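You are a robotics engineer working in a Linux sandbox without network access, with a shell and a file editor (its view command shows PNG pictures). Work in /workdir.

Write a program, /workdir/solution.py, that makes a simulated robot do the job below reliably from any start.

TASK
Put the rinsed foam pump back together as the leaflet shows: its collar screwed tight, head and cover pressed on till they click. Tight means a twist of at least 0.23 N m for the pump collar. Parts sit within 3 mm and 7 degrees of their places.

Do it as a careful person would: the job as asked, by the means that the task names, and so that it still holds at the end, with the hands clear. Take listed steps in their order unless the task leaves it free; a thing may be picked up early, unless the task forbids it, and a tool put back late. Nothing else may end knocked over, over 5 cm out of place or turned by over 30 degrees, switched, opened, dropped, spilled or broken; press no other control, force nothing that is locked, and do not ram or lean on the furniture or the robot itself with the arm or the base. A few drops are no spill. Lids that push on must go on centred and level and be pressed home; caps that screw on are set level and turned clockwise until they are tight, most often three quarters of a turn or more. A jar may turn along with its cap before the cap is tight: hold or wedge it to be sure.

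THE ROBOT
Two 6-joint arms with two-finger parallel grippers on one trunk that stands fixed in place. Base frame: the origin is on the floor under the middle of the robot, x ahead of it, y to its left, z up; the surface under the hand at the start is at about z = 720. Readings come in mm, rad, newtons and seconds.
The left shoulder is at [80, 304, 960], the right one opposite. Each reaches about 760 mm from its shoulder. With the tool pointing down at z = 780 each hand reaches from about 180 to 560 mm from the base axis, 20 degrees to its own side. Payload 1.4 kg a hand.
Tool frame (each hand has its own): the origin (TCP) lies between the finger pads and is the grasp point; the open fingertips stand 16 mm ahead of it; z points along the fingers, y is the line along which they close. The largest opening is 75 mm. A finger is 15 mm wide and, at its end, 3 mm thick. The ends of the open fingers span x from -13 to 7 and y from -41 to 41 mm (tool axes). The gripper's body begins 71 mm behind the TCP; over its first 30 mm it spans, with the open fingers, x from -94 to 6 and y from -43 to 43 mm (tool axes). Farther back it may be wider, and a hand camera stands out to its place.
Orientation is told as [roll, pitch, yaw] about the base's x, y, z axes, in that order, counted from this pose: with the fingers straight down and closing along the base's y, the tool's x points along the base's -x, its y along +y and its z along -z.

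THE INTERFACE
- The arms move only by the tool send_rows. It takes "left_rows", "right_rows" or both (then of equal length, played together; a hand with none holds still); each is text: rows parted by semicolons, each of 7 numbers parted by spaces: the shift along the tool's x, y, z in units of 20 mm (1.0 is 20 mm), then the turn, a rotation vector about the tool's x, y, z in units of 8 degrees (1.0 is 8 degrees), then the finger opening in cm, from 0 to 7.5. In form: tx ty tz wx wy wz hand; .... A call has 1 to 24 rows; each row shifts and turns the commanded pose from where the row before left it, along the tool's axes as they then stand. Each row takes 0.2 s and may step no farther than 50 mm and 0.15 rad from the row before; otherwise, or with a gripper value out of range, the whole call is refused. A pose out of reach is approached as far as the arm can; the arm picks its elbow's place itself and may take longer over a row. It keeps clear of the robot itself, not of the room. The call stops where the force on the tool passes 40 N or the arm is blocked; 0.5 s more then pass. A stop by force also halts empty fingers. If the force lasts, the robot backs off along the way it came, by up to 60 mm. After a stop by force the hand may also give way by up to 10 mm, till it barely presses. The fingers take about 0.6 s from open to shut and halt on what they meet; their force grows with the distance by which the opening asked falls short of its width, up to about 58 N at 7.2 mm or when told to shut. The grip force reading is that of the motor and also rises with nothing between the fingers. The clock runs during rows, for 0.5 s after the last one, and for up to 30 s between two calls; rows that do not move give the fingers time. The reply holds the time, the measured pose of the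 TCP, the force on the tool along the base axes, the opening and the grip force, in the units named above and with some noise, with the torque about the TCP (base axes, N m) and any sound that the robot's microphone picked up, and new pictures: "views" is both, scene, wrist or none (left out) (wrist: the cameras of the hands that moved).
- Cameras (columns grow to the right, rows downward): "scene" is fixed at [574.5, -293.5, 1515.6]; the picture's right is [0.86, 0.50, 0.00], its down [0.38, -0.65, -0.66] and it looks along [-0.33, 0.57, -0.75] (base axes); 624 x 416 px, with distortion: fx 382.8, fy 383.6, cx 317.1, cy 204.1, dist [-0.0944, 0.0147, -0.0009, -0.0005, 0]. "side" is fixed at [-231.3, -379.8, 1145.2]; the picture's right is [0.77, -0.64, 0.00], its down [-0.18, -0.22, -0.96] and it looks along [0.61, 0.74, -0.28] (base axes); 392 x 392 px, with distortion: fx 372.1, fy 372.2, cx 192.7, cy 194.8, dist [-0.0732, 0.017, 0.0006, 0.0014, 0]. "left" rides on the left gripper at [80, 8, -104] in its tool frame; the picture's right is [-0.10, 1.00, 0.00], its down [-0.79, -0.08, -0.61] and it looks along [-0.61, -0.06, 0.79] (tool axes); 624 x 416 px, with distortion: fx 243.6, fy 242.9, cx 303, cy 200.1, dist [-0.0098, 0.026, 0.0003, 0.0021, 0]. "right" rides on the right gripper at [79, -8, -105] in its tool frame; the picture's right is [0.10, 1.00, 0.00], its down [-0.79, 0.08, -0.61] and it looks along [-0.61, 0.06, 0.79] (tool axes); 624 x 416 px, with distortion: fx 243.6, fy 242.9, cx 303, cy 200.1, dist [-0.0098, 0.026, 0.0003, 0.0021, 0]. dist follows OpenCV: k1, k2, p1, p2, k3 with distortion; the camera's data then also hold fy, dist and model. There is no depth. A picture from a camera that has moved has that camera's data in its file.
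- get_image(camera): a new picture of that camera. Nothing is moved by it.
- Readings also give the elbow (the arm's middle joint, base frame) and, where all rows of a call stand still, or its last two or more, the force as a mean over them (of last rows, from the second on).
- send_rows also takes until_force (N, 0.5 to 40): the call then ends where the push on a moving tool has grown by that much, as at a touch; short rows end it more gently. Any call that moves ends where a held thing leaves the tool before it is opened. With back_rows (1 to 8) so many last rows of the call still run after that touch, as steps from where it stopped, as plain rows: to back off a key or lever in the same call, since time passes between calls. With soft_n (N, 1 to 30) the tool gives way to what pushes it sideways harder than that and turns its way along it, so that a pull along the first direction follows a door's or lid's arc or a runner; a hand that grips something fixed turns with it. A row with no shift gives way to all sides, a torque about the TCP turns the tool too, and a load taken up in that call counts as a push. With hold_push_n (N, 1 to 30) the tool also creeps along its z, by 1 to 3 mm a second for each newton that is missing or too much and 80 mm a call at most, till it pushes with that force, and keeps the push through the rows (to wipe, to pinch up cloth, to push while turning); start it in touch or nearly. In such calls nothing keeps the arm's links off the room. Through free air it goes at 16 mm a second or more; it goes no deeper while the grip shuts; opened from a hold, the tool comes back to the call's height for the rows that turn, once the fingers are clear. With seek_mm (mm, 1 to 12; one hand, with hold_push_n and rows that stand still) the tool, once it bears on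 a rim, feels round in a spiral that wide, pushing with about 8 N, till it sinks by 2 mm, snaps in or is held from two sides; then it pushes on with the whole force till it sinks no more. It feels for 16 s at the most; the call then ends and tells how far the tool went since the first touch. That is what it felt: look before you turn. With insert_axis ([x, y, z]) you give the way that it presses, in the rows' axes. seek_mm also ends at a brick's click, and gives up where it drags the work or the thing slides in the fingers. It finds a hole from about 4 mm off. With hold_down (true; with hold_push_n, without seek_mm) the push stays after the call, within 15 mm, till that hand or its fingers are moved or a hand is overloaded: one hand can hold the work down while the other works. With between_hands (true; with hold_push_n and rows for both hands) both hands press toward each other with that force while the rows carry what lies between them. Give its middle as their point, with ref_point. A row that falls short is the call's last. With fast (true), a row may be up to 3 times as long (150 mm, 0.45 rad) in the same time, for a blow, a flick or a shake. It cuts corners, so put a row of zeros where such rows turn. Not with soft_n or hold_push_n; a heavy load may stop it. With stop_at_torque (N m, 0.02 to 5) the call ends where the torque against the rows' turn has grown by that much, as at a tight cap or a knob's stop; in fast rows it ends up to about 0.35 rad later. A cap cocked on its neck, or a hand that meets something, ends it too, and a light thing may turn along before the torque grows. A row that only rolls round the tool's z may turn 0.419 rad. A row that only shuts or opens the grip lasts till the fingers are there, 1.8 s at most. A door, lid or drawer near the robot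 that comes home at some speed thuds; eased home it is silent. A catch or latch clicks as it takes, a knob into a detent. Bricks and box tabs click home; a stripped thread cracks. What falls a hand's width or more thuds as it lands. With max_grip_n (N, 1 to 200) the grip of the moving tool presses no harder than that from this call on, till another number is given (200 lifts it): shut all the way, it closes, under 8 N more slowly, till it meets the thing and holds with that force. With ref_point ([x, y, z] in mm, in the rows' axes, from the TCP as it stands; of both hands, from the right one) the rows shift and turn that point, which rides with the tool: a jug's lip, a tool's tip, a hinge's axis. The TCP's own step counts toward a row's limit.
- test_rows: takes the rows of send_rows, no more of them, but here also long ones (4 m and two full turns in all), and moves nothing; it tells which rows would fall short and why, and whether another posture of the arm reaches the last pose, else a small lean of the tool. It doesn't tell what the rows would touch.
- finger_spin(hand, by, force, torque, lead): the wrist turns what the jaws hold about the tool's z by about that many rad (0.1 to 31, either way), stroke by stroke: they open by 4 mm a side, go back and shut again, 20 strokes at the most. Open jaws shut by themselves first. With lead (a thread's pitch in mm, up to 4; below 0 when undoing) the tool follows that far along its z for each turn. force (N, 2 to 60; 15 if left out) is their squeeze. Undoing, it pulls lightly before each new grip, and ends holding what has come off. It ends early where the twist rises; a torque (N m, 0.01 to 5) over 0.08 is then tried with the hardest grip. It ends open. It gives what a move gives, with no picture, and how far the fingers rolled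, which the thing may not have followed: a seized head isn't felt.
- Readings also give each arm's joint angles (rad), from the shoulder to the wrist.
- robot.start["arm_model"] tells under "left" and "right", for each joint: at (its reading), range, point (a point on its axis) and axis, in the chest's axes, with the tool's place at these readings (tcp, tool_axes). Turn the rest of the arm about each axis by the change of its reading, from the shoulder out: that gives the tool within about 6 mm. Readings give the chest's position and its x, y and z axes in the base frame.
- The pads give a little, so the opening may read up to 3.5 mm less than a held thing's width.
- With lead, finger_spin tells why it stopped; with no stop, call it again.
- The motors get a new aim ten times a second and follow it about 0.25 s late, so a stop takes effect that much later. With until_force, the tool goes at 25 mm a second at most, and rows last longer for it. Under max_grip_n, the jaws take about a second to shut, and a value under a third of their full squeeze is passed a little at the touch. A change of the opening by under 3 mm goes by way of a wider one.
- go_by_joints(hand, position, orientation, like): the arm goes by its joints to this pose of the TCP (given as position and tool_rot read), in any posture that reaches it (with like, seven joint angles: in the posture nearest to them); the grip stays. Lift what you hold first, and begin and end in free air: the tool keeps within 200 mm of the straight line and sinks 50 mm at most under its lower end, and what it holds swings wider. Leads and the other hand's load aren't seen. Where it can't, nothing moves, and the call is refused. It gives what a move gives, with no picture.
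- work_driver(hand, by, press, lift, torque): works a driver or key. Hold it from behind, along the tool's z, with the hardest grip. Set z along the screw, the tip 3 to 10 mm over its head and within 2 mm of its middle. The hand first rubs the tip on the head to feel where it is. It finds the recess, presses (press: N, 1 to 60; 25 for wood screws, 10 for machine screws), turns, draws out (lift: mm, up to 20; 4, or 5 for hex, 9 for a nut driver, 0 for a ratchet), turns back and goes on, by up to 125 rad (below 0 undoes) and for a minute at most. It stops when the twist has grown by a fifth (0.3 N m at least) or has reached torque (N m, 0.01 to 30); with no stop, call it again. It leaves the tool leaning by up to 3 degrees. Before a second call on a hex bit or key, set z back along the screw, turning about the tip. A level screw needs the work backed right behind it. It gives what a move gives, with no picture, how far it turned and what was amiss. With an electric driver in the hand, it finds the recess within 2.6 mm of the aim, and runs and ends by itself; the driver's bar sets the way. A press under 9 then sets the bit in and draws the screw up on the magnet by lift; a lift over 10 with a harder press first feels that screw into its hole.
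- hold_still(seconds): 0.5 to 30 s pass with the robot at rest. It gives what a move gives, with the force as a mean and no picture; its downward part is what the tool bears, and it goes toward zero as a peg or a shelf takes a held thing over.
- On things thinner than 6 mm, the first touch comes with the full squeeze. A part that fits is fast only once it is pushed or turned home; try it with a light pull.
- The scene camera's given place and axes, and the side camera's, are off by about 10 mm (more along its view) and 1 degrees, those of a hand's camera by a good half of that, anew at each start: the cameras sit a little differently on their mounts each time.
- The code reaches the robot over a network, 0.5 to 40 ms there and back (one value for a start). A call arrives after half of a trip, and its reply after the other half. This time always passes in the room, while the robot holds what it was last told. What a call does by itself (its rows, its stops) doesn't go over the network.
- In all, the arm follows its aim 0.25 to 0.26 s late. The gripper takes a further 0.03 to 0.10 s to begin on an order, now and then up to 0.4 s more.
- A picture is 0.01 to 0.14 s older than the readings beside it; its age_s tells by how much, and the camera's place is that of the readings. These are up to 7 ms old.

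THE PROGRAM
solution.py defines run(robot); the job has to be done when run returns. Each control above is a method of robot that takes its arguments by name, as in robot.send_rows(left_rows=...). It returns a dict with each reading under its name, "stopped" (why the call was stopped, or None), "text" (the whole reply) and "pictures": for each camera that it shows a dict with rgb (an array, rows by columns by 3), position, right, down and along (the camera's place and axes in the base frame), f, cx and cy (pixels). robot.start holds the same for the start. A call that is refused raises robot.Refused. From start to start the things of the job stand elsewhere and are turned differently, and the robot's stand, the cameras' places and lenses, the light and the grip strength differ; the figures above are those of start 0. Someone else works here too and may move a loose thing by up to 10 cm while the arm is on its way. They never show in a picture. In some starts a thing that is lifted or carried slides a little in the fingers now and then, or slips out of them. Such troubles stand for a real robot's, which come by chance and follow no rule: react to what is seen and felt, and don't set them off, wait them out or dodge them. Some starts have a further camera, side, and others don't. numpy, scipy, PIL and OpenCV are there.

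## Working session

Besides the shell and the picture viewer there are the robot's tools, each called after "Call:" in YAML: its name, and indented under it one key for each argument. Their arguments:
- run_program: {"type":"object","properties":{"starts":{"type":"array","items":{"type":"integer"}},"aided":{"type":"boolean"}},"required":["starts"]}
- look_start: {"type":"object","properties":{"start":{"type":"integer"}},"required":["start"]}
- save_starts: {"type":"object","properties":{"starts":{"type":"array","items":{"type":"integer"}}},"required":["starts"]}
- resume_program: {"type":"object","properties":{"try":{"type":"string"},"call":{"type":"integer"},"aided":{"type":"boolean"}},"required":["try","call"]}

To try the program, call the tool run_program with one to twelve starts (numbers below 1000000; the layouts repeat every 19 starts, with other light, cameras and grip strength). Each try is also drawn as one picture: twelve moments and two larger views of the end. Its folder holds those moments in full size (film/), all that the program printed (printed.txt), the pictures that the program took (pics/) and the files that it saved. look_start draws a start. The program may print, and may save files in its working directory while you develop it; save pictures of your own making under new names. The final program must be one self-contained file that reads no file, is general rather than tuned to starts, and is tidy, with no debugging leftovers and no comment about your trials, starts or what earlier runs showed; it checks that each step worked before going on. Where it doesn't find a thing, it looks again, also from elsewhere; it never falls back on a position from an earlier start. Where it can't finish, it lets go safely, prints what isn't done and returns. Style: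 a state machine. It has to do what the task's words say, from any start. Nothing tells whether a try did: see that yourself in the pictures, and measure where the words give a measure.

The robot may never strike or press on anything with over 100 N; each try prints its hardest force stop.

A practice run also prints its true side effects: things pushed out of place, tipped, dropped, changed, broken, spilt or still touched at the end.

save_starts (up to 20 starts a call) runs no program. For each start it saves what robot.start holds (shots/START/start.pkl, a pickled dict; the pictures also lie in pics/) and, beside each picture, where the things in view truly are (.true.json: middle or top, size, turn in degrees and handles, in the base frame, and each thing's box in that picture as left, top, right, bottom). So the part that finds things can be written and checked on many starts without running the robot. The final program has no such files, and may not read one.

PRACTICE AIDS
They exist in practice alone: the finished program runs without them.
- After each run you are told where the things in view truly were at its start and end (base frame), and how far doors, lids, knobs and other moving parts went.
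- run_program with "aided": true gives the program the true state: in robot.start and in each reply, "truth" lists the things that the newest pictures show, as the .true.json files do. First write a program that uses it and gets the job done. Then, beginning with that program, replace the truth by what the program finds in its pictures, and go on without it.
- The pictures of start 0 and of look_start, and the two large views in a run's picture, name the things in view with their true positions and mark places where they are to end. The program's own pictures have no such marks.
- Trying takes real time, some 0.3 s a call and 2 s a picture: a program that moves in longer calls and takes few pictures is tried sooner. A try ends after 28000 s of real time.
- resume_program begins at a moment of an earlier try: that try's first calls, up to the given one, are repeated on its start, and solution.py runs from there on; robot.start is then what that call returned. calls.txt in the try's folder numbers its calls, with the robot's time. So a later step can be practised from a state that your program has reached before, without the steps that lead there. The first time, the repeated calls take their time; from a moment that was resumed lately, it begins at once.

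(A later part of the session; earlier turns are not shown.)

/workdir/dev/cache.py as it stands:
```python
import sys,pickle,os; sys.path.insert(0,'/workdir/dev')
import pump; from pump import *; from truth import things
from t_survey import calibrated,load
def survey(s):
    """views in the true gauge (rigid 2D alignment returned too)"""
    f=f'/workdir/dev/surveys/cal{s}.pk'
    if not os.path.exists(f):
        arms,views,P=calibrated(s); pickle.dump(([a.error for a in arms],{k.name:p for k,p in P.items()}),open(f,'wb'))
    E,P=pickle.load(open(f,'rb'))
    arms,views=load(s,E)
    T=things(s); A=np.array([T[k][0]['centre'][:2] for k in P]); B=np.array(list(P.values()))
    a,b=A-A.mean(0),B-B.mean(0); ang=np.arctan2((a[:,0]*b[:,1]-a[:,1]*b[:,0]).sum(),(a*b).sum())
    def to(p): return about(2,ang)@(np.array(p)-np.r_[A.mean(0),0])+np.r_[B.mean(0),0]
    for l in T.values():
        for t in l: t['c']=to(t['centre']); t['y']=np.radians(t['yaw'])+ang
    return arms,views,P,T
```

```bash
cd /workdir/dev; sed -n 1,400p src/7_job.py
```

```text
# ---------------------------------------------------------------- the job

# Survey poses: x, y, z, heading, lean and roll.
SURVEY = {
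    "right": [(280, 20, 940, 0.2, 0, 0), (330, 30, 950, 0.9, 0.15, 0.3), (380, 130, 990, 1.1, 0.8, 0),
              (350, -50, 940, 1.9, 0, 0), (420, -50, 940, 0.4, 0.2, 0), (300, -120, 950, 0.7, 0.3, -0.3),
              (260, -100, 940, 0.1, -0.2, 0)],
    "left": [(290, 340, 950, 0, 0, 0), (400, 330, 930, 0.3, 0.1, 0), (420, 200, 930, -0.3, 0.15, 0),
             (330, 200, 930, 0.9, 0, 0), (240, 300, 930, -0.1, -0.25, 0.3), (350, 200, 930, -1.7, 0, 0),
             (400, 130, 980, -0.5, 0.6, 0), (340, 40, 950, -0.9, 0.2, -0.3), (260, 120, 930, -0.2, -0.2, 0)]}


@dataclass
class Gate:
    """A height of a part's foot at which it can catch on a rim.

    It would with what lies tip mm over its foot, unless that is centred to within so many mm. The
    part is measured against the rim while its foot is still lead mm higher.
    """
    level: float
    within: float = 0.45
    tip: float = 0.0
    lead: float = 5.0


@dataclass
class Joint:
    """How a part goes onto the pump. Heights are those of its foot over the table."""
    receiver: Kind
    hover: float
    gates: tuple
    snaps: bool = False


JOINTS = {BARREL: Joint(BOTTLE, 140, (Gate(36, 0.8, tip=82),)),
          SPRING: Joint(BARREL, 146, (Gate(126, 2.0),)),
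          PIN: Joint(BARREL, 146, (Gate(98, 0.8, lead=33),)),
          PISTON: Joint(BARREL, 146, (Gate(126),)),
          COLLAR: Joint(PISTON, 172, (Gate(127.2, tip=20.5, lead=24),)),
          MESH: Joint(PISTON, 166, (Gate(147.7),)),
          HEAD: Joint(MESH, 176, (Gate(158),), snaps=True),
          COVER: Joint(COLLAR, 184, (Gate(166.4, 1.5), Gate(130)), snaps=True)}
ON_THREAD, THREAD = 112.0, 9.5
TIGHT, PRESS = 0.45, 13.0
MOST_SETBACKS = 40


class Job:
    """The state machine: each state is a method that returns the next one."""

    def __init__(self, robot):
        self.link = Link(robot)
        self.room = Room(np.array(robot.start["chest position"], float))
        self.arms = [Arm(self.link, self.room, name) for name in ("left", "right")]
        self.arms[0].other, self.arms[1].other = self.arms[::-1]
        self.views = [View(robot.start["pictures"][arm.name], arm) for arm in self.arms]
        self.pump, self.on_bottle, self.last_seen = [], [BOTTLE], {}
        self.surveyed = self.unchecked = self.run_down = self.twisted = self.tight = False
        self.hand, self.goal, self.nozzle, self.hold = self.arms[0], None, None, None
        self.setbacks, self.presses, self.height_error = 0, 0, 0.0

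    def run(self):
        state = self.survey
        while state:
            try:
                state = state()
            except Setback as setback:
                print(f"setback: {setback}")
                self.setbacks += 1
                state = self.recover if self.setbacks < MOST_SETBACKS else self.give_up

    @property
    def kind(self):
        """The part whose turn it is."""
        return next((kind for kind in SEAT if kind not in self.pump), None)

    @property
    def carrier(self):
        return next((arm for arm in self.arms if arm.load), None)

    @property
    def spot(self):
        """Where the pump stands, or last stood."""
        return (self.room.parts[BOTTLE].middle if BOTTLE in self.room.parts else self.last_seen[BOTTLE])[:2]

    def level(self, kind):
        """How high a part's foot should be over the table for now."""
        return ON_THREAD if kind is COLLAR and not self.run_down else SEAT[kind]

    def put_pump(self, xy):
        for kind in self.pump:
            self.room.parts[kind] = standing(kind, xy, self.level(kind))

    def over_pump(self, body):
        return bool(self.pump) and norm(body.middle[:2] - self.spot) < 30 and body.middle[2] > TABLE + 60

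    def choose(self):
        """Decides on the next step of the leaflet."""
        if self.carrier and len(self.carrier.load) > 1:
            return self.lower_pump
        if self.pump and BOTTLE not in self.room.parts:
            return self.find_pump
        if self.carrier:
            return self.put_down if self.goal else self.insert
        if self.unchecked:
            return self.check
        if COLLAR in self.pump and not self.tight:
            return self.check_collar if self.run_down else self.screw
        kind = self.kind
        if kind is None:
            return self.finish
        body = self.room.parts.get(kind) or self.hunt(kind)
        if kind is BOTTLE and body.upright and self.stands_well(body):
            return self.start_pump
        if not body.upright or self.hemmed_in(body):
            seen, _ = self.study(body)
            if seen is None:
                self.lose(kind, "is not where it seemed to be")
            self.room.parts[kind] = seen
        return self.fetch

    # ------------------------------------------------------------ finding things

    def survey(self):
        """Looks over the table, calibrates the arms by what they saw, and maps the room."""
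        views = self.views[:2]
        for arm in self.arms:
            arm.grip(0)
        for arm in self.arms[::-1]:
            arm.other.park()
            for *place, heading, lean, roll in SURVEY[arm.name]:
                arm.travel(np.array(place) + 8 * self.setbacks * UP, facing(heading + 0.1 * self.setbacks, lean, roll))
                views += self.link.look(arm)
        bearings = agreeing([bearing(view, body) for view in views for body in coloured_parts(view)], 45)
        if len({kind for _, kind, _, _ in bearings} | {PIN}) < 3 or all(b[1] is not PIN for b in bearings):
            raise Setback("too few parts were seen")
        room = self.room
        room.parts = {kind: as_laid_out(kind, xy) for kind, xy in adjust(self.arms, bearings).items()}
        for view in views:
            view.place(np.zeros(3))
        room.blocks.update(holder=find_holder(views, room.parts[PIN]), leaflet=find_leaflet(views), wall=find_wall(views),
                           housings=find_housings(views, min(body.middle[1] for body in room.parts.values())))
        for kind in (BOTTLE, BARREL, COLLAR, PISTON, MESH, HEAD, COVER, SPRING):
            if kind not in room.parts and (body := search(views, room, kind, WORK_AREA)):
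                room.parts[kind] = body
        self.views, self.surveyed = views, True
        return self.choose

    def look_at(self, target, kinds, earlier=(), rises=(0.7, 1.0), distances=(190, 240)):
        """A picture of a place where some parts may be, from another side than the earlier ones."""
        if kinds == (BOTTLE,):
            rises, distances = (0.95, 1.2), (300, 350)
        options = []
        for arm in (arm for arm in self.arms if not arm.load):
            merits, tcps, rots, sights = viewpoints(arm, target, rises, distances, kinds)
            for view in earlier:
                if view.shows(target) and norm(target - view.eye) < distances[-1] + 90:
                    merits = merits - 3 * np.maximum(sights @ unit(target - view.eye) - 0.5, 0)
            if len(merits):
                best = merits.argmax()
                options.append((merits[best] - 0.3 * (arm is not self.hand), arm, tcps[best], rots[best]))
        if not options:
            return []
        _, arm, tcp, rot = max(options, key=lambda option: option[0])
        self.make_way(arm)
        arm.grip(75)
        arm.travel(tcp, rot)
        view, = self.link.look(arm)
        align(view, self.room.blocks["holder"], target)
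        return [view]

    def make_way(self, arm):
        self.hand = arm
        arm.other.park()

    def study(self, body):
        """Looks at a part closely from two sides and finds it anew in those pictures."""
        views = []
        for _ in range(2):
            views += self.look_at(np.r_[body.middle[:2], max(body.middle[2], TABLE + 12)], (body.kind,), views)
        seen = search(views, self.room, body.kind, around(body.middle, 40 + body.kind.height / 2))
        trace("study", views, body, seen)
        return seen, views

    def hunt(self, kind):
        """Looks for a part where it is likeliest and has been looked for least, till it is found."""
        (x0, y0), (x1, y1) = WORK_AREA
        places = grid(np.arange(x0 + 10, x1, 20), np.arange(y0 + 10, y1, 20), [TABLE + 14])
        places = places[self.room.distance(places, ("table",)) > 3]
        near = self.last_seen.get(kind)
        hope = np.ones(len(places)) if near is None else 0.03 + np.exp(-(norm(places[:, :2] - near[:2]) / 110) ** 2)
        views, counted = [], self.views if near is None else []
        for _ in range(16):
            for view in counted:
                seen = view.shows(places) & (norm(places - view.eye) < 380) & self.room.in_sight(view.eye, places)
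                hope[seen] *= 0.3
            target = places[((cdist(places, places) < 50) @ hope * hope).argmax()]
            counted = self.look_at(target, (kind,), views)
            views += counted
            hope[norm(places - target) < 30] *= 0.5
            body = search(views, self.room, kind, around(target, 170)) if counted else None
            trace("hunt", views, kind, target, body)
            if body:
                body, counted = self.study(body)
                views += counted
                if body:
                    self.room.parts[kind] = body
                    return body
        self.setbacks += MOST_SETBACKS // 4
        self.unchecked = kind is not BOTTLE
        raise Setback(f"the {kind.name} is nowhere to be seen")

    def lose(self, kind, why):
        self.last_seen[kind], self.nozzle = self.room.parts.pop(kind).middle, None
        raise Setback(f"the {kind.name} {why}")

    def find_pump(self):
        """Looks for the pump. If it has fallen over, only what the collar holds is still on it."""
        for kind in self.pump:
            self.room.parts.pop(kind, None)
        bottle = self.hunt(BOTTLE)
        if bottle.upright:
            self.put_pump(bottle.middle)
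            return self.choose
        self.on_bottle, self.pump, self.unchecked = self.pump if self.run_down else [BOTTLE], [], False
        return self.set_aside if self.carrier else self.choose

    def outside(self):
        """The parts of the pump that can be seen from outside."""
        hidden = [SPRING, PIN] + [BARREL] * (COLLAR in self.pump) + [PISTON, MESH] * (HEAD in self.pump)
        return [self.room.parts[kind] for kind in self.pump if kind not in hidden]

    def sight_pump(self, view):
        """Finds the pump anew in a picture of the hand that is over it."""
        pump = self.outside()
        (moved,), (merit,) = likeliest([sightings(view, pump, pump, 18)], [(1,)], [(8, 8, 2)])
        trace("seen", view, pump[-1].moved(moved), pump[-1], merit)
        if merit < 0.6:
            self.lose(BOTTLE, "is not where it was")
        self.put_pump(self.spot + moved[:2])

    def compare(self, arm, extra, spread, reach):
        """The pump's outside and one more body, measured by both cameras, at the places that this arm reckons with.

        The pump may be reach mm off, and the other body by about spread (in x, y, z and rad). Unless
        the arm holds that body, it is taken to sit on the pump.
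        """
        views = own, side = self.link.look(arm, arm.other)
        side.place(arm.other.offset)
        side.mask()
        pump, tied = [body for body in self.outside() if body.kind is not extra.kind], not arm.load
        sighted = [sightings(view, group, pump + [extra], reach + 5) for view in views for group in (pump, [extra])]
        (moved, slid, off), merits = likeliest(
            sighted, [(1, 0, 0), (tied, 1, 0), (1, 0, -1), (tied, 1, -1)],
            [(reach / 2, reach / 2, 3), np.maximum(spread[:3], 1.5), [reach / 2] * 3])
        trace("merits", merits, moved, slid, off)
        if merits[0] + merits[2] < 0.5:
            self.lose(BOTTLE, "is not where it was")
        lift = moved[2] * UP
        for view, shift in ((own, -lift), (side, side.shift + off - lift)):
            view.place(shift)
            view.mask()
        bodies = [replace(body, middle=body.middle + moved - lift) for body in pump]
        bodies += [replace(extra, middle=extra.middle + tied * moved + slid - lift)]
        bodies = fit(views, bodies, [(1, 1, 0.5, 0.003)] * len(pump) + [spread], views, (3, 2, 1.5, 1.5))
        bodies = {body.kind: body.moved(-own.shift) for body in bodies}
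        trace("compare", own, side, bodies)
        arm.other.offset = side.shift - own.shift
        self.put_pump(np.mean([bodies[body.kind].middle[:2] for body in pump], 0))
        self.height_error = own.shift[2]
        return bodies

    def inspect(self, kind):
        """A part of the pump as it is seen to sit, and how far that is over its seat."""
        mouth = np.r_[self.spot, TABLE + SEAT[kind] + kind.height / 2]
        if not self.hand.faces(mouth):
            self.look_at(mouth, SEAT)
        arm = self.hand
        if not arm.other.faces(mouth) or arm.other.gap < 70:
            tcp, rot = arm.pose()
            _, watch = plan_watch(arm, mouth, np.zeros(1), tcp[None, None], rot[None])
            arm.other.grip(75)
            arm.other.travel(*watch)
        seen = self.compare(arm, standing(kind, self.spot, self.level(kind)), (1, 1, 3, 0.03), 12)[kind]
        seen.middle = seen.middle + self.height_error * UP
        trace("check", seen)
        return seen, seen.at(0)[2] - TABLE - SEAT[kind]

    def peer(self, kind):
        """The spring or the pin as it is seen to sit in the barrel from above, or None."""
        views = self.look_at(np.r_[self.spot, TABLE + 126], SEAT, rises=(1.45,), distances=(160, 190))
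        if not views:
            raise Setback("there is no way to look into the barrel")
        self.sight_pump(views[0])
        body = standing(kind, self.spot, SEAT[kind])
        off = find_in_bore(views[0], refine(views, replace(self.room.parts[BARREL], floor=TABLE + 118)), kind)
        trace("peer", views[0], body, off)
        return None if off is None else replace(body, middle=body.middle + off)

    # ------------------------------------------------------------ fetching a part

    def hemmed_in(self, body):
        """Whether something taller stands right beside a part on the table."""
        return self.room.distance(body.at(body.kind.height + 25), (*SEAT, "table")) < 20

    def stands_well(self, bottle):
        xy = bottle.middle[:2]
        return (spot_merit(self.room, BOTTLE, xy[None])[0] > min(next(free_spots(self.room, BOTTLE, 1))[0] - 0.8, 0.5)
                and len(stroke_range(self.arms[0], xy)) > 35)

    def start_pump(self):
        self.pump = list(self.on_bottle)
        self.put_pump(self.spot)
        return self.choose

    def fetch(self):
        """Picks the next part in a grip that leads to its seat or, failing that, to a better place."""
        kind = self.kind
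        body, merit, grip, seat, rise = self.room.parts[kind], -np.inf, None, None, 60
        if kind is not BOTTLE:
            seat, rise = standing(kind, self.spot, SEAT[kind]), JOINTS[kind].hover - SEAT[kind]
            merit, grip, _ = best_grip(self.arms, body, [kind.pinch], [(0, seat)], rise, self.nozzle)
        self.goal = None
        if merit < 1.5:
            pinches = kind.pinches[kind is BOTTLE and self.run_down:]
            _, other, self.goal = best_grip(self.arms, body, pinches, waysides(self.arms, body, seat, rise), 60, self.nozzle)
            grip = other or grip
        if grip is None:
            self.lose(kind, "cannot be gripped where it seems to be")
        trace("grip", grip, self.goal)
        self.pick(grip)
        return self.choose

    def sight_part(self, grip, reach):
        """The part that a hand is about to take, found anew, or placed by the cage that hides it."""
        view, = self.link.look(grip.arm)
        kind = grip.body.kind
        body = replace(grip.body, middle=self.room.parts[kind].middle)
        align(view, self.room.blocks["holder"], body.middle)
        if self.room.in_sight(view.eye, body.at(grip.pinch), SEAT):
            body = refine([view], best_shift([view], body, grid(span(reach, 1), span(reach, 1), [0])))
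            trace("pick", view, body, self.room.parts[kind])
            if body.score < (0.42 if kind.pale else 0.3):
                self.lose(kind, "is not where it was")
            self.room.parts[kind] = body
        if kind is HEAD and body.upright and self.nozzle is None:
            self.nozzle = find_nozzle(view, body)
            trace("nozzle", self.nozzle)
            if abs(self.nozzle @ grip.rot[:, 1]) > 0.5:
                raise Setback("the head's nozzle would be between the fingers")
        return body.moved(-view.shift)

    def pick(self, grip):
        arm, kind, planned = grip.arm, grip.body.kind, grip.body.middle
        self.make_way(arm)
        arm.grip(grip.opening)
        first, *stops = grip.approach()
        arm.travel(grip.tcp + grip.rot @ first, grip.rot)
        for stop in (*stops, np.zeros(3)):
            seen = self.sight_part(grip, 16 if stop.any() else 7)
            if norm(seen.middle - planned) > 14:
                raise Setback(f"the {kind.name} has moved")
            grip = grip.on(seen)
            tcp = grip.tcp + grip.rot @ stop
            if not arm.line(tcp, grip.rot, step=8, until_force=12):
                arm.barred.append(arm.solve(grip.tcp, grip.rot))
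                raise Setback(f"a finger met something at the {kind.name}")
            arm.settle(tcp, grip.rot, 0.7)
        out = np.zeros(3) if self.over_pump(seen) else way_out(self.room, self.room.parts[kind])
        arm.grip(0, kind.squeeze)
        trace("gap", arm.gap, grip.width)
        if not (max(grip.width - 4.5, 1) < arm.gap < grip.width + (10 if kind is HEAD else 5)):
            arm.grip(grip.opening)
            self.lose(kind, "is not between the fingers")
        del self.room.parts[kind]
        arm.take([seen])
        arm.load, self.nozzle = [centred(arm.load[0], grip.pinch)], None
        if out.any():
            arm.line(arm.pose()[0] + out, grip.rot, step=6)
        self.lift(arm, 50)

    def lift(self, arm, least=0):
        """Raises what a hand holds off the table or out of the pump."""
        (tcp, rot), body = arm.pose(), arm.held()[0]
        wanted = JOINTS[body.kind].hover if body.kind in JOINTS and self.over_pump(body) else 45
        rise = max(least, TABLE + wanted - body.balls()[:, 2].min())
        if rise > 3:
            arm.line(tcp + rise * UP, rot, step=12)

    @staticmethod
    def lower(arm, tcp, rot, push, beyond):
        """Goes straight down to tcp and up to beyond mm farther, till it pushes with push newtons.

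        The push is judged both by the force reading and by how far the soft arm falls short. Gives
        how far over tcp it ended.
        """
        rest, short = arm.read("ft_force")[2], 0.0
        while (over := (arm.pose()[0] - tcp)[2]) > 0.7 - beyond and arm.read("ft_force")[2] - rest + 1.2 * short < 2 * push:
            goal = max(over - np.clip(over - 7, 3, 9), -beyond)
            arm.line(tcp + goal * UP, rot, step=5)
```

```bash
cd /workdir/dev; sed -n 400,800p src/7_job.py; cat devrun.py build.sh both.sh
```

```text
            arm.line(tcp + goal * UP, rot, step=5)
            short = max(short + (arm.pose()[0] - tcp)[2] - goal - 0.3, 0)
            trace("steer", np.r_[0, 0, tcp[2] - arm.pose()[0][2]] + [short, 0, 0], 0, arm.read("ft_force")[2] - rest)
        if short > 2:
            arm.nudge(short * UP)
        return over

    @staticmethod
    def release(arm, back=45):
        """Opens the fingers and draws them clear."""
        arm.load = []
        arm.grip(arm.gap + (7 if arm.gap < 14 else 14))
        tcp, rot = arm.pose()
        ways = np.array([unit(UP - rot[:, 2]), UP])
        away = ways[np.minimum(arm.clearance(arm.solve(tcp + back * ways, np.array([rot, rot])), without=SEAT), 8).argmax()]
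        arm.line(tcp + 14 * away, rot, step=5)
        arm.line(tcp + back * away, rot)

    def set_aside(self):
        """Chooses a place on the table for the held part."""
        arm = self.carrier
        kind = arm.load[0].kind
        goals = [body for _, xy in free_spots(self.room, kind, 3) for body in (*other_ways(kind, xy), standing(kind, xy))
                 if kind.stands or not body.upright]
        self.goal = max(goals, key=lambda goal: placings(arm, arm.load[0], arm.gap, goal, 60)[0].max() + 3 * goal.upright)
        return self.put_down

    def put_down(self):
        """Sets the held part on the table."""
        arm, goal = self.carrier, self.goal
        merits, tcps, rots = placings(arm, arm.load[0], arm.gap, goal, 60)
        if merits.max() == -np.inf:
            self.setbacks += 1
            return self.set_aside if self.setbacks < MOST_SETBACKS else self.give_up
        tcp, rot = tcps[merits.argmax()], rots[merits.argmax()]
        self.make_way(arm)
        arm.travel(tcp + 50 * UP, rot)
        arm.line(tcp + 16 * UP, rot, step=10)
        self.lower(arm, tcp, rot, 3, 14)
        self.room.parts[goal.kind] = replace(goal, middle=np.r_[arm.held()[0].middle[:2], goal.middle[2]])
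        self.release(arm)
        view, = self.link.look(arm)
        seen = refine([view], best_shift([view], self.room.parts[goal.kind], grid(span(8, 1), span(8, 1), [0])))
        trace("seen", view, seen, goal)
        if seen.score < (0.42 if goal.kind.pale else 0.3):
            self.lose(goal.kind, "did not stay as it was put")
        self.room.parts[goal.kind] = seen
        return self.start_pump if goal.kind is BOTTLE and goal.upright else self.choose

    # ------------------------------------------------------------ putting it together

    def aim(self, arm, reach):
        """Measures the held part against the pump. Gives the point of the table under the receiving
        mouth, and the tool axes that hold the part upright."""
        kind = arm.load[0].kind
        bodies = self.compare(arm, arm.held()[0], (2.5, 2.5, 2.5, 0.04), reach)
        held, receiver = bodies[kind], bodies[JOINTS[kind].receiver]
        trace("aim", held, receiver, bodies)
        if held.score < 0.25:
            raise Setback(f"the {kind.name} is not seen in the fingers")
        arm.take([held])
        top = receiver.kind.height
        return receiver.at(top) - (SEAT[receiver.kind] + top) * UP, swing_onto(held.axis, UP) @ arm.pose()[1]

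    @staticmethod
    def carry(arm, origin, rot, level):
        """Brings the held part's foot to level over origin."""
        tcp = origin + level * UP - rot @ arm.load[0].at(0)
        if not arm.line(tcp, rot, step=8, until_force=12):
            raise Setback(f"the {arm.load[0].kind.name} met something")
        arm.settle(tcp, rot, 1.5)

    @staticmethod
    def steer(arm, origin, gate, floor):
        """Edges the held part down to floor, passing the gate only when centred. False where it catches."""
        tries = stalls = 0
        while stalls < 4:
            miss = origin + (gate.level + gate.tip) * UP - arm.held()[0].at(gate.tip)
            if miss[2] > gate.level - floor:
                return True
            sink = 1.8
            if miss[2] < -0.2 and norm(miss[:2]) > gate.within and tries < 8:
                sink, tries = np.clip(-miss[2] - 1.2, -0.5, sink), tries + (miss[2] > -2.5)
            before = arm.pose()[0][2]
            arm.nudge(np.r_[0.8 * miss[:2], -sink])
            stalls = stalls + 1 if sink > 1.5 and before - arm.pose()[0][2] < 0.7 else max(stalls - 1, 0)
            trace("steer", miss, sink, arm.read("ft_force")[2])
            if arm.read("ft_force")[2] > 9:
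                break
        return False

    def seat(self, arm, origin, rot, foot):
        """Takes the held part from its last gate down to foot. False where it jams well above that."""
        kind = arm.load[0].kind
        if foot > self.level(kind) + 3:
            self.carry(arm, origin, rot, foot + 4)
            self.steer(arm, origin, Gate(foot + 1), foot + 1)
            return True
        tcp, snaps = origin + self.level(kind) * UP - rot @ arm.load[0].at(0), JOINTS[kind].snaps
        self.link.snaps = self.presses = 0
        return self.lower(arm, tcp, rot, *((PRESS, 16) if snaps else (5, 2))) < (13 if snaps else 7)

    def insert(self):
        """Centres the held part on the pump and lowers it in."""
        arm = self.hand = self.carrier
        kind, joint, seat = self.kind, JOINTS[self.kind], self.level(self.kind)
        mouth = np.r_[self.spot, TABLE + SEAT[joint.receiver] + joint.receiver.height]
        (last, rot), watch = plan_insertion(arm, standing(kind, self.spot, seat), joint.hover - seat, mouth)
        foot = (last + rot @ arm.load[0].at(0))[2] - TABLE
        if not self.over_pump(arm.held()[0]):
            arm.other.park()
        arm.travel(last + (joint.hover - foot) * UP, rot)
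        arm.other.grip(75)
        arm.other.travel(*watch)
        origin, rot = self.aim(arm, 13)
        if angle_between(arm.held()[0].axis, UP) > 0.08 or kind is BARREL:
            self.carry(arm, origin, rot, joint.hover - 8)
            origin, rot = self.aim(arm, 6)
        for gate in joint.gates:
            for attempt in range(8):
                self.carry(arm, origin, rot, gate.level + gate.lead)
                origin, rot = self.aim(arm, 4)
                if gate.lead > 8:
                    self.carry(arm, origin, rot, max(gate.level, foot) + 6)
                probe = 0.7 * about(2, 2.4 * attempt)[:, 0] * (attempt > 1)
                if (self.steer(arm, origin + probe, gate, max(gate.level - 2.5, foot))
                        and (gate is not joint.gates[-1] or self.seat(arm, origin, rot, foot))):
                    break
                trace("caught")
            else:
                raise Setback(f"the {kind.name} does not go in")
        self.room.parts[kind], self.unchecked = standing(kind, self.spot, seat), True
        arm.error[11] += 0.7 * self.height_error
        self.release(arm)
        return self.check

    def check(self):
        """Sees whether the part just let go sits as it should."""
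        kind, joint = self.kind, JOINTS[self.kind]
        self.room.parts[kind] = placed = standing(kind, self.spot, self.level(kind))
        if kind in (SPRING, PIN):
            seen, high = self.peer(kind), 0.0
            askew = seen and norm(seen.middle - placed.middle) > 4.5
        else:
            seen, high = self.inspect(kind)
            seen = seen if seen.score > 0.25 else None
            askew = seen and angle_between(seen.axis, UP) > 0.09
        if seen and joint.snaps and (high > 2 or not self.link.snaps) and self.presses < 3:
            return self.press
        self.unchecked = False
        if not seen:
            self.lose(kind, "is not on the pump")
        if askew or high > 2 + self.level(kind) - SEAT[kind]:
            sunk = kind.radius_at(0, 5) < joint.receiver.width_at(joint.receiver.height) / 2
            self.room.parts[kind] = replace(seen, floor=TABLE + sunk * (SEAT[joint.receiver] + joint.receiver.height))
            raise Setback(f"the {kind.name} is not seated")
        self.pump.append(kind)
        self.put_pump(self.spot)
        for arm in self.arms:
            arm.barred = []
        return self.choose

    def press(self):
        """Pushes the head or the cover home with the shut fingertips."""
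        arm, kind = self.arms[0], self.kind
        self.presses += 1
        self.make_way(arm)
        rot = facing(np.median(stroke_range(arm, self.spot)))
        top = TABLE + SEAT[kind] + kind.height + FINGERTIP
        arm.grip(75)
        arm.travel(np.r_[self.spot, top + 25], rot)
        self.sight_pump(*self.link.look(arm))
        arm.grip(0, 20)
        arm.line(np.r_[self.spot, top + 16], rot, step=5)
        self.lower(arm, np.r_[self.spot, top], rot, PRESS + 2 * self.presses, 18)
        arm.line(np.r_[self.spot, top + 25], rot, step=10)
        arm.grip(75)
        return self.check

    # ------------------------------------------------------------ the collar

    def grip_collar(self, arm, yaw, squeeze, lean=0.0):
        tcp, rot = collar_poses(self.spot, yaw, 0, lean)
        arm.grip(72)
        arm.travel(tcp - 40 * rot[:, 2], rot)
        self.sight_pump(*self.link.look(arm))
        tcp, rot = collar_poses(self.spot, yaw, 0, lean)
        if not arm.line(tcp, rot, step=8, until_force=12):
            raise Setback("a finger met the pump")
        arm.settle(tcp, rot)
        self.pinch_round(arm, COLLAR, squeeze)

    @staticmethod
    def pinch_round(arm, kind, squeeze):
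        arm.grip(0, squeeze)
        trace("gap", arm.gap, 2 * kind.radius)
        if abs(arm.gap - 2 * kind.radius) > 4:
            raise Setback(f"the {kind.name} is not between the fingers")

    def spin(self, angle, push):
        """Turns the collar, clockwise for an angle over 0, stroke by stroke with the pump pressed on the table."""
        arm = self.arms[0]
        self.make_way(arm)
        left = abs(angle)
        while left > 0:
            yaws = stroke_range(arm, self.spot)[::int(np.sign(angle))][:6 + int(left / 0.07)]
            if len(yaws) < 6:
                raise Setback("there is no room to turn the collar")
            self.grip_collar(arm, yaws[0], COLLAR.squeeze)
            for part in np.array_split(yaws[2::2], max(1, len(yaws) // 14)):
                tcp = arm.pose()[0]
                tcps = np.linspace(tcp, np.r_[self.spot, tcp[2]], len(part) + 1)[1:]
                arm.play(*forward(arm.base, arm.solve(tcps, facing(part)))[:2], hold_push_n=push)
                trace("spun", arm.pose()[0] - np.r_[self.spot, TABLE], arm.read("ft_force"), arm.read("ft_torque")[2])
            self.put_pump(arm.pose()[0])
            self.release(arm, 40)
            left -= abs(yaws[0] - yaws[-1])

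    def screw(self):
        """Runs the collar down its thread while the bottle stands on the table."""
        self.spin(THREAD + 1.5, 8)
        self.run_down = True
        self.put_pump(self.spot)
        return self.check_collar

    def check_collar(self):
        """Sees whether the collar has come all the way down, before and after it is twisted tight."""
        if self.inspect(COLLAR)[1] > 1.3:
            return self.unscrew
        self.tight = self.twisted
        return self.choose if self.tight else self.lift_pump

    def unscrew(self):
        """Turns a collar that has gone on askew off its thread, to be set on afresh."""
        self.spin(-THREAD, 2)
        self.run_down = self.twisted = False
        self.put_pump(self.spot)
        self.pump.remove(COLLAR)
        raise Setback("the collar went on askew")

    def lift_pump(self):
        """Lifts the pump by its collar, to where the other hand has room to hold the bottle."""
        arm = self.arms[0]
        self.make_way(arm)
        _, self.hold = _, hold = plan_hold(arm, self.spot)
        if hold is None:
            raise Setback("there is no room to hold the bottle")
        self.grip_collar(arm, hold.first_yaw, 58, hold.lean)
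        self.last_seen[BOTTLE] = self.room.parts[BOTTLE].middle
        arm.take([self.room.parts.pop(kind) for kind in self.pump[::-1]])
        hold.down = tcp, rot = arm.pose()
        arm.line(tcp + hold.lift * UP, rot, step=12)
        arm.travel(*collar_poses(hold.xy, hold.yaw, hold.lift, hold.lean))
        return self.hold_bottle

    def hold_bottle(self):
        arm, hold = self.carrier, self.hold
        holder, pump = arm.other, [body for body in arm.held() if body.kind in (COLLAR, BOTTLE)]
        holder.grip(75)
        holder.travel(pump[-1].at(HOLD_HEIGHT) - HOLD_APPROACH * hold.rot[:, 2], hold.rot)
        view, = self.link.look(holder)
        (moved,), (merit,) = likeliest([sightings(view, pump, pump, 18)], [(1,)], [(6, 6, 6)])
        trace("hold", view, pump[-1].moved(moved), pump[-1], merit)
        if merit < 0.3:
            raise Setback("the bottle is not seen under the hand")
        tcp = pump[-1].at(HOLD_HEIGHT) + moved - 4 * hold.rot[:, 2]
        if not holder.line(tcp, hold.rot, step=8, until_force=12):
            raise Setback("a finger met the bottle")
        holder.settle(tcp, hold.rot)
        self.pinch_round(holder, BOTTLE, 50)
        return self.tighten

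    def tighten(self):
        """Twists the collar against the held bottle till both hands feel that it is tight."""
        arm = self.carrier
        holder = arm.other
        start = arm.pose()
        for _ in range(12):
            rest, turned = arm.read("ft_torque")[2] - holder.read("ft_torque")[2], 0.0
            while turned < HOLD_TURN and not self.twisted:
                arm.twist(-0.03)
                turned += 0.03
                twist = (arm.read("ft_torque")[2] - holder.read("ft_torque")[2] - rest) / 2
                trace("twist", twist, arm, holder)
                self.twisted = twist > TIGHT
            if self.twisted:
                arm.twist(0.1)
                return self.lower_pump
            arm.grip(62)
            for _ in range(4):
                arm.twist(turned / 4)
            arm.line(*start, step=8)
            self.pinch_round(arm, COLLAR, 58)
        raise Setback("the collar does not get tight")

    def lower_pump(self):
        """Lets go of the bottle and stands the pump back on the table."""
        arm = self.hand = self.carrier
        holder, (down, _) = arm.other, self.hold.down
        arm.grip(0, 58)
        holder.grip(75)
        tcp, rot = holder.pose()
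        if norm((tcp - arm.held()[-1].middle)[:2]) < HOLD_APPROACH - 10:
            holder.line(tcp - HOLD_APPROACH * rot[:, 2], rot, step=10)
        holder.park()
        rot = swing_onto(arm.held()[-1].axis, UP) @ arm.pose()[1]
        arm.travel(down + 45 * UP, rot)
        arm.line(down + 16 * UP, rot, step=10)
        self.lower(arm, down, rot, 3, 14)
        self.put_pump(arm.held()[0].middle)
        self.release(arm)
        return self.choose

    # ------------------------------------------------------------ the end, and mishaps

    def recover(self):
        """Notes what has been dropped and draws the hands clear of whatever they were at."""
        arm = self.carrier
        if arm and len(arm.load) > 1 and arm.holds():
            return self.lower_pump
        fallen = arm.held()[-1] if arm and not arm.holds() else None
        if fallen:
            self.last_seen[fallen.kind], arm.load = fallen.middle, []
            self.unchecked = fallen.kind is self.kind and self.over_pump(fallen)
        for arm in self.arms:
            tcp, rot = arm.pose()
            free = arm.clearance(np.array([arm.joints(), arm.solve(tcp - 45 * rot[:, 2], rot)]))
            if arm.load:
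                self.lift(arm)
            elif (arm is self.hand and tcp[2] < TABLE + 190 or free[0] < 15) and free[1] > min(free[0], 0):
                arm.grip(arm.gap + 14)
                arm.line(tcp - 45 * rot[:, 2], rot, step=8)
        return self.choose if self.surveyed else self.survey

    def finish(self):
        for arm in self.arms:
            arm.park()
        print("The pump is assembled.")

    def give_up(self):
        """Sets down what is held, if that can be done, and says what is left."""
        try:
            if self.carrier and self.carrier.holds():
                (self.lower_pump if len(self.carrier.load) > 1 else self.set_aside())()
            for arm in self.arms:
                arm.park()
        except Setback as setback:
            print(f"setback: {setback}")
        left = [f"the {kind.name} is not fitted" for kind in SEAT if kind not in self.pump]
        print("Not done:", "; ".join(left + ["the collar is not tight"] * (not self.tight)) or "the hands are not parked")


def centred(body, height):
    """A part in tool axes once the fingers have closed on it: it lies in their middle plane."""
    pinch = body.at(height) * [1, 0, 1]
    axis = unit(body.axis * [1, 0, 1])
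    return Body(body.kind, pinch - axis * (height - body.kind.height / 2), axis)


def find_nozzle(view, head):
    ways = about(2, circle(36))[:, :, 0]
    dark = sum(sample(view.channel(HEAD.tint, 0.7), view.project(head.at(h) + 18 * ways)) for h in (24, 27))
    return ways[np.argmax(dark + np.roll(dark, 1) + np.roll(dark, -1))]


def find_in_bore(view, barrel, kind):
    """How far off the barrel's axis the spring or the pin is seen in its blue bore, or None."""
    places = grid(span(12, 0.5), span(12, 0.5), [0])
    points = barrel.at(SEAT[SPRING] + SPRING.height - SEAT[BARREL]) + places
    keep = (norm(places) < 12) & view.shows(points) & ~view.covered(points, barrel)
    red, _, blue = (sample(plane, view.project(points[keep])) for plane in cv2.split(view.rgb))
    warmth = red / (blue + 0.02)
    found = warmth > (2.6 if kind is PIN else 1.55) * np.median(np.r_[warmth, 0.46])
    trace("bore", found.sum() / 4, keep.sum() / 4)
    return places[keep][found].mean(0) if found.sum() > 40 else None


def trace(*what):
    pass


def run(robot):
    Job(robot).run()
"""Development wrapper: logs, overlays, truth."""
import os; os.environ['OMP_NUM_THREADS']=os.environ['OPENBLAS_NUM_THREADS']='1'
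import re,time,pickle,traceback,resource,cv2,numpy as np; cv2.setNumThreads(1)
import pump; from pump import *
np.set_printoptions(suppress=True,linewidth=200,precision=1)
STD=re.compile(r'^(time_s|left_|right_|chest|stops so far|left joints|right joints|head pan)')
G={'n':0,'pics':0,'T':{},'job':None,'k':0,'args':None}
class Log:
    def __init__(s,robot): s.robot=robot; s.start=robot.start; s.Refused=robot.Refused
    def send_rows(s,**kw):
        r=s.robot.send_rows(**kw); G['n']+=1; G['pics']+=len(r.get('pictures') or {})
        if r.get('pictures') and 'truth' in r: G['T']={t['name'].split()[-1]:t for t in r['truth']}
        for l in r['text'].split('\n'):
            if l.strip() and not STD.match(l) and '.png' not in l and l!='taken': print('   [%d] %s'%(G['n'],l[:200]), *([a.joints().round(2).tolist() for a in G['job'].arms] if 'reach' in l else []))
        return r
def overlay(view,bodies,half=70,sc=4):
    im=(255*np.clip(view.rgb*0.55,0,1)**0.8).astype(np.uint8)[:,:,::-1].copy()
    b=bodies[-1]; c=view.project(b.middle if len(bodies)==1 or b.kind is not BARREL else (b.middle+bodies[0].at(118))/2); half=int(max(half,1.0*243*b.kind.height/norm(b.middle-view.eye))); half=min(half,150); sc=420/(2*half)
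    M=np.array([[sc,0,(half-c[0])*sc],[0,sc,(half-c[1])*sc]]); im=cv2.warpAffine(im,M,(420,420),flags=cv2.INTER_CUBIC)
    for b in bodies:
        p,_,o=view.edges_of(b,bodies); keep=view.shows(p)
        for u,oo in zip(view.project(p[keep]),o[keep]): cv2.circle(im,tuple(np.round((M@np.r_[u,1])*8).astype(int)),5,(0,0,255) if oo.any() else (0,255,0),-1,cv2.LINE_AA,3)
    return im
def save(tag,im):
    name='%03d_%s'%(G['k'],tag); cv2.imwrite('ov/%s.jpg'%name,im); return name
PB=lambda b:(b.kind.name,b.middle,b.axis,b.floor,b.score)
def dump(hand):
    os.makedirs('ov',exist_ok=True); G['k']+=1
    job=G['job']; r=dict(job.link.reply); r['pictures']={k:{**p,'rgb':cv2.imencode('.png',p['rgb'])[1]} for k,p in r['pictures'].items()}
    pickle.dump(dict(reply=r,arms=[(a.error,a.eye,a.eye_axes,[PB(b) for b in a.load]) for a in job.arms],blocks=job.room.blocks,parts=[PB(b) for b in job.room.parts.values()],pump=[k.name for k in job.pump],run_down=job.run_down,offsets=[a.offset for a in job.arms],T=G['T'],hand=hand,args=G['args'],call=G['n']),open('ov/%03d_.pkl'%G['k'],'wb'))
def tr(name):
    t=G['T'].get(name); return t and np.array(t['centre'])
def tinfo(b):
    t=G['T'].get(b.kind.name); return t and 'T%s %s'%(b.middle-t['centre'],t['tilt']) or ''
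def desc(b): return 'None' if b is None else '%s s%.2f tilt%.0f %s'%(b.middle,b.score,np.degrees(angle_between(b.axis,UP)),tinfo(b))
def trace(what,*a):
    job=G['job']
    if what!='steer' and G.get('steer'): print('    steer',' '.join(G.pop('steer')))
    if what in('pick','hold','seen'):
        view,seen,was=a[:3]; n=save(what+'_'+seen.kind.name,overlay(view,[seen])); pickle.dump((PB(seen),PB(was)),open('ov/%03d.was'%G['k'],'wb'))
        print('  %s %s d%s s%.2f tilt%.0f'%(n,view.arm.name[0],seen.middle-was.middle,a[3] if len(a)>3 else seen.score,np.degrees(angle_between(seen.axis,UP))),tinfo(seen))
    elif what=='peer':
        view,body,off=a; print('  %s PEER'%save('peer_'+body.kind.name,overlay(view,[body])),off,tinfo(body))
    elif what=='merits': G['merits']='m'+'/'.join('%.1f'%m for m in a[0])
    elif what=='compare':
        own,side,bodies=a; bs=[b.moved(own.shift) for b in bodies.values()]; G['bodies']=bodies
        G['last']=save('cmp_'+bs[-1].kind.name,np.hstack([overlay(own,bs),overlay(side,bs)]))+' '+G['merits']
    elif what=='aim':
        held,rec,bodies=a; kind=held.kind; t,b=tr(kind.name),tr(rec.kind.name) if tr(rec.kind.name) is not None else tr('bottle'); o=rec.at(rec.kind.height)-(SEAT[rec.kind]+rec.kind.height)*UP
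        print('  %s foot%.1f d%s tilt%.1f lift%.1f'%(G['last'],(held.at(0)-o)[2],(o-held.middle)[:2],np.degrees(angle_between(held.axis,UP)),job.height_error),' '.join('%s%.2f'%(k.name[:3],b.score) for k,b in bodies.items()),
              'T foot%.0f d%s tilt%s'%(t[2]-720-kind.height/2,(b-t)[:2],G['T'][kind.name]['tilt']) if t is not None and b is not None else '')
    elif what=='check':
        body,=a; t=G['T'].get(body.kind.name)
        print('  %s CHECK %.1f tilt%.1f'%(G['last'],body.at(0)[2]-720-SEAT[body.kind],np.degrees(angle_between(body.axis,UP))),' '.join('%s%.2f'%(k.name[:3],b.score) for k,b in G['bodies'].items()),t and 'T %.1f tilt%s'%(t['centre'][2]-720-body.kind.height/2-SEAT[body.kind],t['tilt']) or '')
    elif what=='study': print('  %03d study(%d)'%(G['k'],len(a[0])),desc(a[2]))
    elif what=='hunt': print('  %03d hunt %s at'%(G['k'],a[1].name),a[2][:2],desc(a[3]),'T',tr(a[1].name))
    elif what=='grip': g=a[0]; print('  grip %s pinch%d play%d aside%d lean%.2f m%.1f'%(g.arm.name[0],g.pinch,g.play,g.aside,angle_between(-g.rot[:,2],g.body.axis),g.merit),a[1] and 'goal %s %s'%(a[1].middle,a[1].axis) or '')
    elif what=='steer': G.setdefault('steer',[]).append('%.1f/%.1f/%.0f'%(norm(a[0][:2]),-a[0][2],a[2]))
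    elif what=='twist': G.setdefault('steer',[]).append('%.2f(%.2f,%.2f,%.0f)'%(a[0],a[1].read('ft_torque')[2],a[2].read('ft_torque')[2],np.degrees(a[1].read('tool_rot')[2])))
    else: print(' ',what,*[np.round(x,2) if isinstance(x,(float,np.ndarray)) else x for x in a])
pump.trace=trace
def run(robot,most=10,hook=None):
    import sys; out=sys.stdout; sys.stdout=open('log.txt','w',buffering=1)
    t0=time.time(); job=G['job']=Job(Log(robot))
    for name in 'survey find_pump fetch set_aside put_down insert check check_collar screw unscrew lift_pump hold_bottle tighten lower_pump press recover finish give_up'.split():
        if hasattr(job,name):
            def wrap(f,name=name):
                def g():
                    trace_flush(); print('%s %s call%d real%.0f sim%.0f'%(name.upper(),job.kind and job.kind.name,G['n'],time.time()-t0,job.link.reply['time_s']),flush=True)
                    return f()
                return g
            setattr(job,name,wrap(getattr(job,name)))
    look,compare=job.link.look,job.compare
    def look2(*arms):
        v=look(*arms)
        if job.surveyed: dump(arms[0].name)
        G['args']=None; return v
    def compare2(arm,extra,*a,**k): G['args']=(PB(extra),a,k); return compare(arm,extra,*a,**k)
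    job.link.look,job.compare=look2,compare2
    pump.MOST_SETBACKS=most
    if hook: hook(job)
    try: job.run()
    except Exception: print(traceback.format_exc())
    print('END calls %d pics %d real %.0f cpu %.0f setbacks %d MB %d'%(G['n'],G['pics'],time.time()-t0,time.process_time(),job.setbacks,resource.getrusage(0).ru_maxrss/1000))
    sys.stdout.close(); sys.stdout=out; L=open('log.txt').read().split('\n'); print('\n'.join([l[:90] for l in L if l.startswith(('setback','END','Not done','The pump','Traceback'))][-5:]))
def trace_flush():
    if G.get('steer'): print('    steer',' '.join(G.pop('steer')))
#!/bin/sh
cd /workdir/dev; cat src/[0-9]*.py > pump.py
#!/bin/sh
cd /workdir/dev; sh build.sh; export OMP_NUM_THREADS=1 OPENBLAS_NUM_THREADS=1
python3 $1 0 1 2 3 4 5 6 7 8 9 > /tmp/a.txt 2>&1 &  python3 $1 10 11 12 13 14 15 16 17 18 > /tmp/b.txt 2>&1; wait; cat /tmp/a.txt /tmp/b.txt
```

```bash
cd /workdir/dev; cat ed.py t_pale.py t_dry.py dumps.py; ls ../runs | tail -12
```

```text
def sub(p,*pairs):
    p='/workdir/dev/src/'+p; s=open(p).read()
    for a,b in pairs:
        assert s.count(a)==1,(a,s.count(a)); s=s.replace(a,b)
    open(p,'w').write(s)
def between(p,a,b,new):
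    p='/workdir/dev/src/'+p; s=open(p).read(); assert s.count(a)==1,(a,s.count(a)); i=s.index(a); j=s.index(b,i); open(p,'w').write(s[:i]+new+s[j:])
from cache import *; import time
np.set_printoptions(suppress=True,linewidth=220,precision=1)
K={k.name:k for k in SEAT}
import re
src=open('/workdir/dev/pump.py').read(); f=src[src.index('def search('):src.index('def outline_of')].replace('best.score > least','True'); exec(f,pump.__dict__)
for s in map(int,sys.argv[1:]):
    arms,views,P,T=survey(s); room=arms[0].room; blocks,parts=pickle.load(open(f'surveys/map{s}.pk','rb')); room.blocks=blocks; o=''
    for k in (PIN,PISTON,COLLAR,MESH): room.parts[k]=as_laid_out(k,P[k.name])
    for kind in (BOTTLE,BARREL,HEAD,COVER):
        if not kind.pale: room.parts[kind]=Body(kind,*parts[kind.name]); continue
        t=time.time(); b=pump.search(views,room,kind,WORK_AREA); tr=T[kind.name][0]; t=time.time()-t
        room.parts[HOUSING]=standing(HOUSING,tr['c']); c=pump.search(views,room,kind,WORK_AREA); del room.parts[HOUSING]
        room.parts[kind]=b
        o+=' | %s %.2f e%.1f a%.0f t%.0f  false %.2f z%.1f %s'%(kind.name[:3],b.score,norm(b.middle-tr['c']),np.degrees(np.arccos(min(1,b.axis[2]))),t,c.score,c.axis[2],min(T,key=lambda n:min(norm((x['c']-c.middle)[:2]) for x in T[n])))
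    print(s,o,flush=True)
"""Dry run of the whole state machine on a kinematic stand-in, vision stubbed."""
import os; os.environ['OMP_NUM_THREADS']=os.environ['OPENBLAS_NUM_THREADS']='1'
from t_top import *; import pump,io,contextlib,traceback
def dry(s,change=None):
    job=setup(s); rb=job.link.robot; job.surveyed=True; o=[]; t0=time.time(); pump.MOST_SETBACKS=4
    if change: change(job)
    class V: pass
    job.link.look=lambda *arms:[V() for a in arms]
    pump.best_shift=lambda v,b,s,**k:replace(b,score=1); pump.refine=lambda v,b:b
    pump.sightings=lambda *a:None; pump.likeliest=lambda *a:(np.zeros((1,3)),[1.0])
    pump.search=lambda v,room,kind,region:room.parts.get(kind)
    def nozzle(v,b): return np.array([np.cos(s),np.sin(s),0])
    pump.find_nozzle=nozzle; pump.align=lambda *a:None; pump.find_in_bore=lambda *a:np.zeros(3)
    class V:
        eye=np.array([300,200,2000.])
        shift=np.zeros(3)
        def shows(s,p): return False
    def compare(arm,extra,spread,reach): return {**{b.kind:replace(b,score=1) for b in job.outside()},extra.kind:replace(extra,score=1)}
    job.compare=compare
    def trace(what,*a):
        if what=='grip':
            g=a[0]; rb.w={g.arm.name:g.width}
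            if a[1] or g.merit<1.3 or g.arm.side<0: o.append('%s:%s p%d o%d a%d l%.1f m%.1f%s'%(g.body.kind.name[:3],g.arm.name[0],g.pinch,g.play,g.aside,angle_between(-g.rot[:,2],g.body.axis),g.merit,' SHIFT' if a[1] else ''))
        if what=='twist': rb.r['left_ft_torque']=np.add(rb.r['left_ft_torque'],[0,0,0.1])
        if what=='check': job.link.snaps=1
    pump.trace=trace
    pr=job.pinch_round
    def pinch_round(arm,kind,sq): rb.w[arm.name]=2*kind.radius; pr(arm,kind,sq)
    job.pinch_round=pinch_round
    rel=job.release
    def release(arm,*a): rel(arm,*a); rb.w={}
    job.release=release; job.survey=job.choose
    out=io.StringIO()
    with contextlib.redirect_stdout(out):
        try: job.run()
        except Exception: print(traceback.format_exc())
    return '%s %s | %s calls %d t%.0f'%(s,' | '.join(o),out.getvalue().replace("setback: the head's nozzle would be between the fingers\n",'N ').replace('The pump is assembled.','OK').replace('\nsetback','; ').strip()[:900],rb.n,time.time()-t0)
if __name__=='__main__':
    for s in map(int,sys.argv[1:]): print(dry(s),flush=True)
import os,sys,glob,pickle; sys.path.insert(0,'/workdir/dev')
import pump; from pump import *; from mont import mont
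np.set_printoptions(suppress=True,linewidth=200,precision=1)
K={k.name:k for k in SEAT}
def B(t): return Body(K[t[0]],*t[1:])
class Still:
    class Refused(Exception): pass
    def __init__(s,r): s.start=r
    def send_rows(s,**kw): return s.start
def load(run,k):
    f=glob.glob('/workdir/runs/%s/ov/%03d_*.pkl'%(run,k))[0] if isinstance(k,int) else k
    d=pickle.load(open(f,'rb')); r=d['reply']
    for p in r['pictures'].values(): p['rgb']=cv2.imdecode(p['rgb'],1)
    job=Job.__new__(Job); job.link=Link(Still(r)); job.room=room=Room(np.array(r['chest position'],float)); room.blocks=d['blocks']; room.parts={K[t[0]]:B(t) for t in d['parts']}
    job.arms=[]
    for name,(e,eye,ax,ld) in zip(('left','right'),d['arms']):
        a=Arm.__new__(Arm); a.link,a.room,a.name=job.link,room,name; a.side=1 if name=='left' else -1; a.base=np.array(r['chest position'])+[60,300*a.side,0]
        a.parked=a.base+[200,20*a.side,40],facing(0.1*a.side); a.offset=d.get("offsets",np.zeros((2,3)))[int(name=="right")]; a.error,a.eye,a.eye_axes,a.load,a.barred,a.opening,a.held_gap=e,eye,ax,[B(t) for t in ld],[],0,0; job.arms.append(a)
    job.arms[0].other,job.arms[1].other=job.arms[::-1]; job.pump=[K[n] for n in d['pump']]; job.run_down=d.get('run_down',False); job.hand=job.arms[d['hand']=='right']
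    d['name']=f.split('/')[-1][:-5]; job.height_error=0; job.last_seen={}; job.setbacks=0; job.nozzle=None; job.views=[]
    w=f[:-5]+'.was'
    if os.path.exists(w): d['seen'],d['was']=[B(t) for t in pickle.load(open(w,'rb'))]
    return job,d
def views(job,d):
    vs=[View(job.link.reply['pictures'][a.name],a) for a in (job.hand,job.hand.other) if a.name in job.link.reply['pictures']]
    for v,s in zip(vs,d.get('shifts',())): v.place(s); v.mask()
    return vs
def upright_crop(v,body,lo,hi,half=36,sc=7):
    ex=unit(np.cross(body.axis,v.eye-body.middle)); xs=np.arange(-half,half,1/sc); hs=np.arange(hi,lo,-1/sc)
    u=v.project(body.at(0)+hs[:,None,None]*body.axis+xs[None,:,None]*ex).astype(np.float32)
    im=cv2.remap(v.rgb,u,None,cv2.INTER_CUBIC); im=(255*np.clip(im*0.6,0,1)**0.8).astype(np.uint8)[:,:,::-1].copy()
    for h in range(int(lo),int(hi)):
        if h%5==0: r=int((hi-h)*sc); cv2.line(im,(0,r),(10,r),(0,0,255)); h%10 or cv2.putText(im,str(h),(12,r+4),0,0.4,(0,0,255))
    for x in range(-half+half%5,half,5): c=int((x+half)*sc); cv2.line(im,(c,0),(c,12 if x%10==0 else 6),(0,0,255))
    return im
037_start14
037_start33
037_start52
037_start71
037_start90
038_start10
038_start11
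038_start14
038_start4
038_start6
038_start8
038_start9
```

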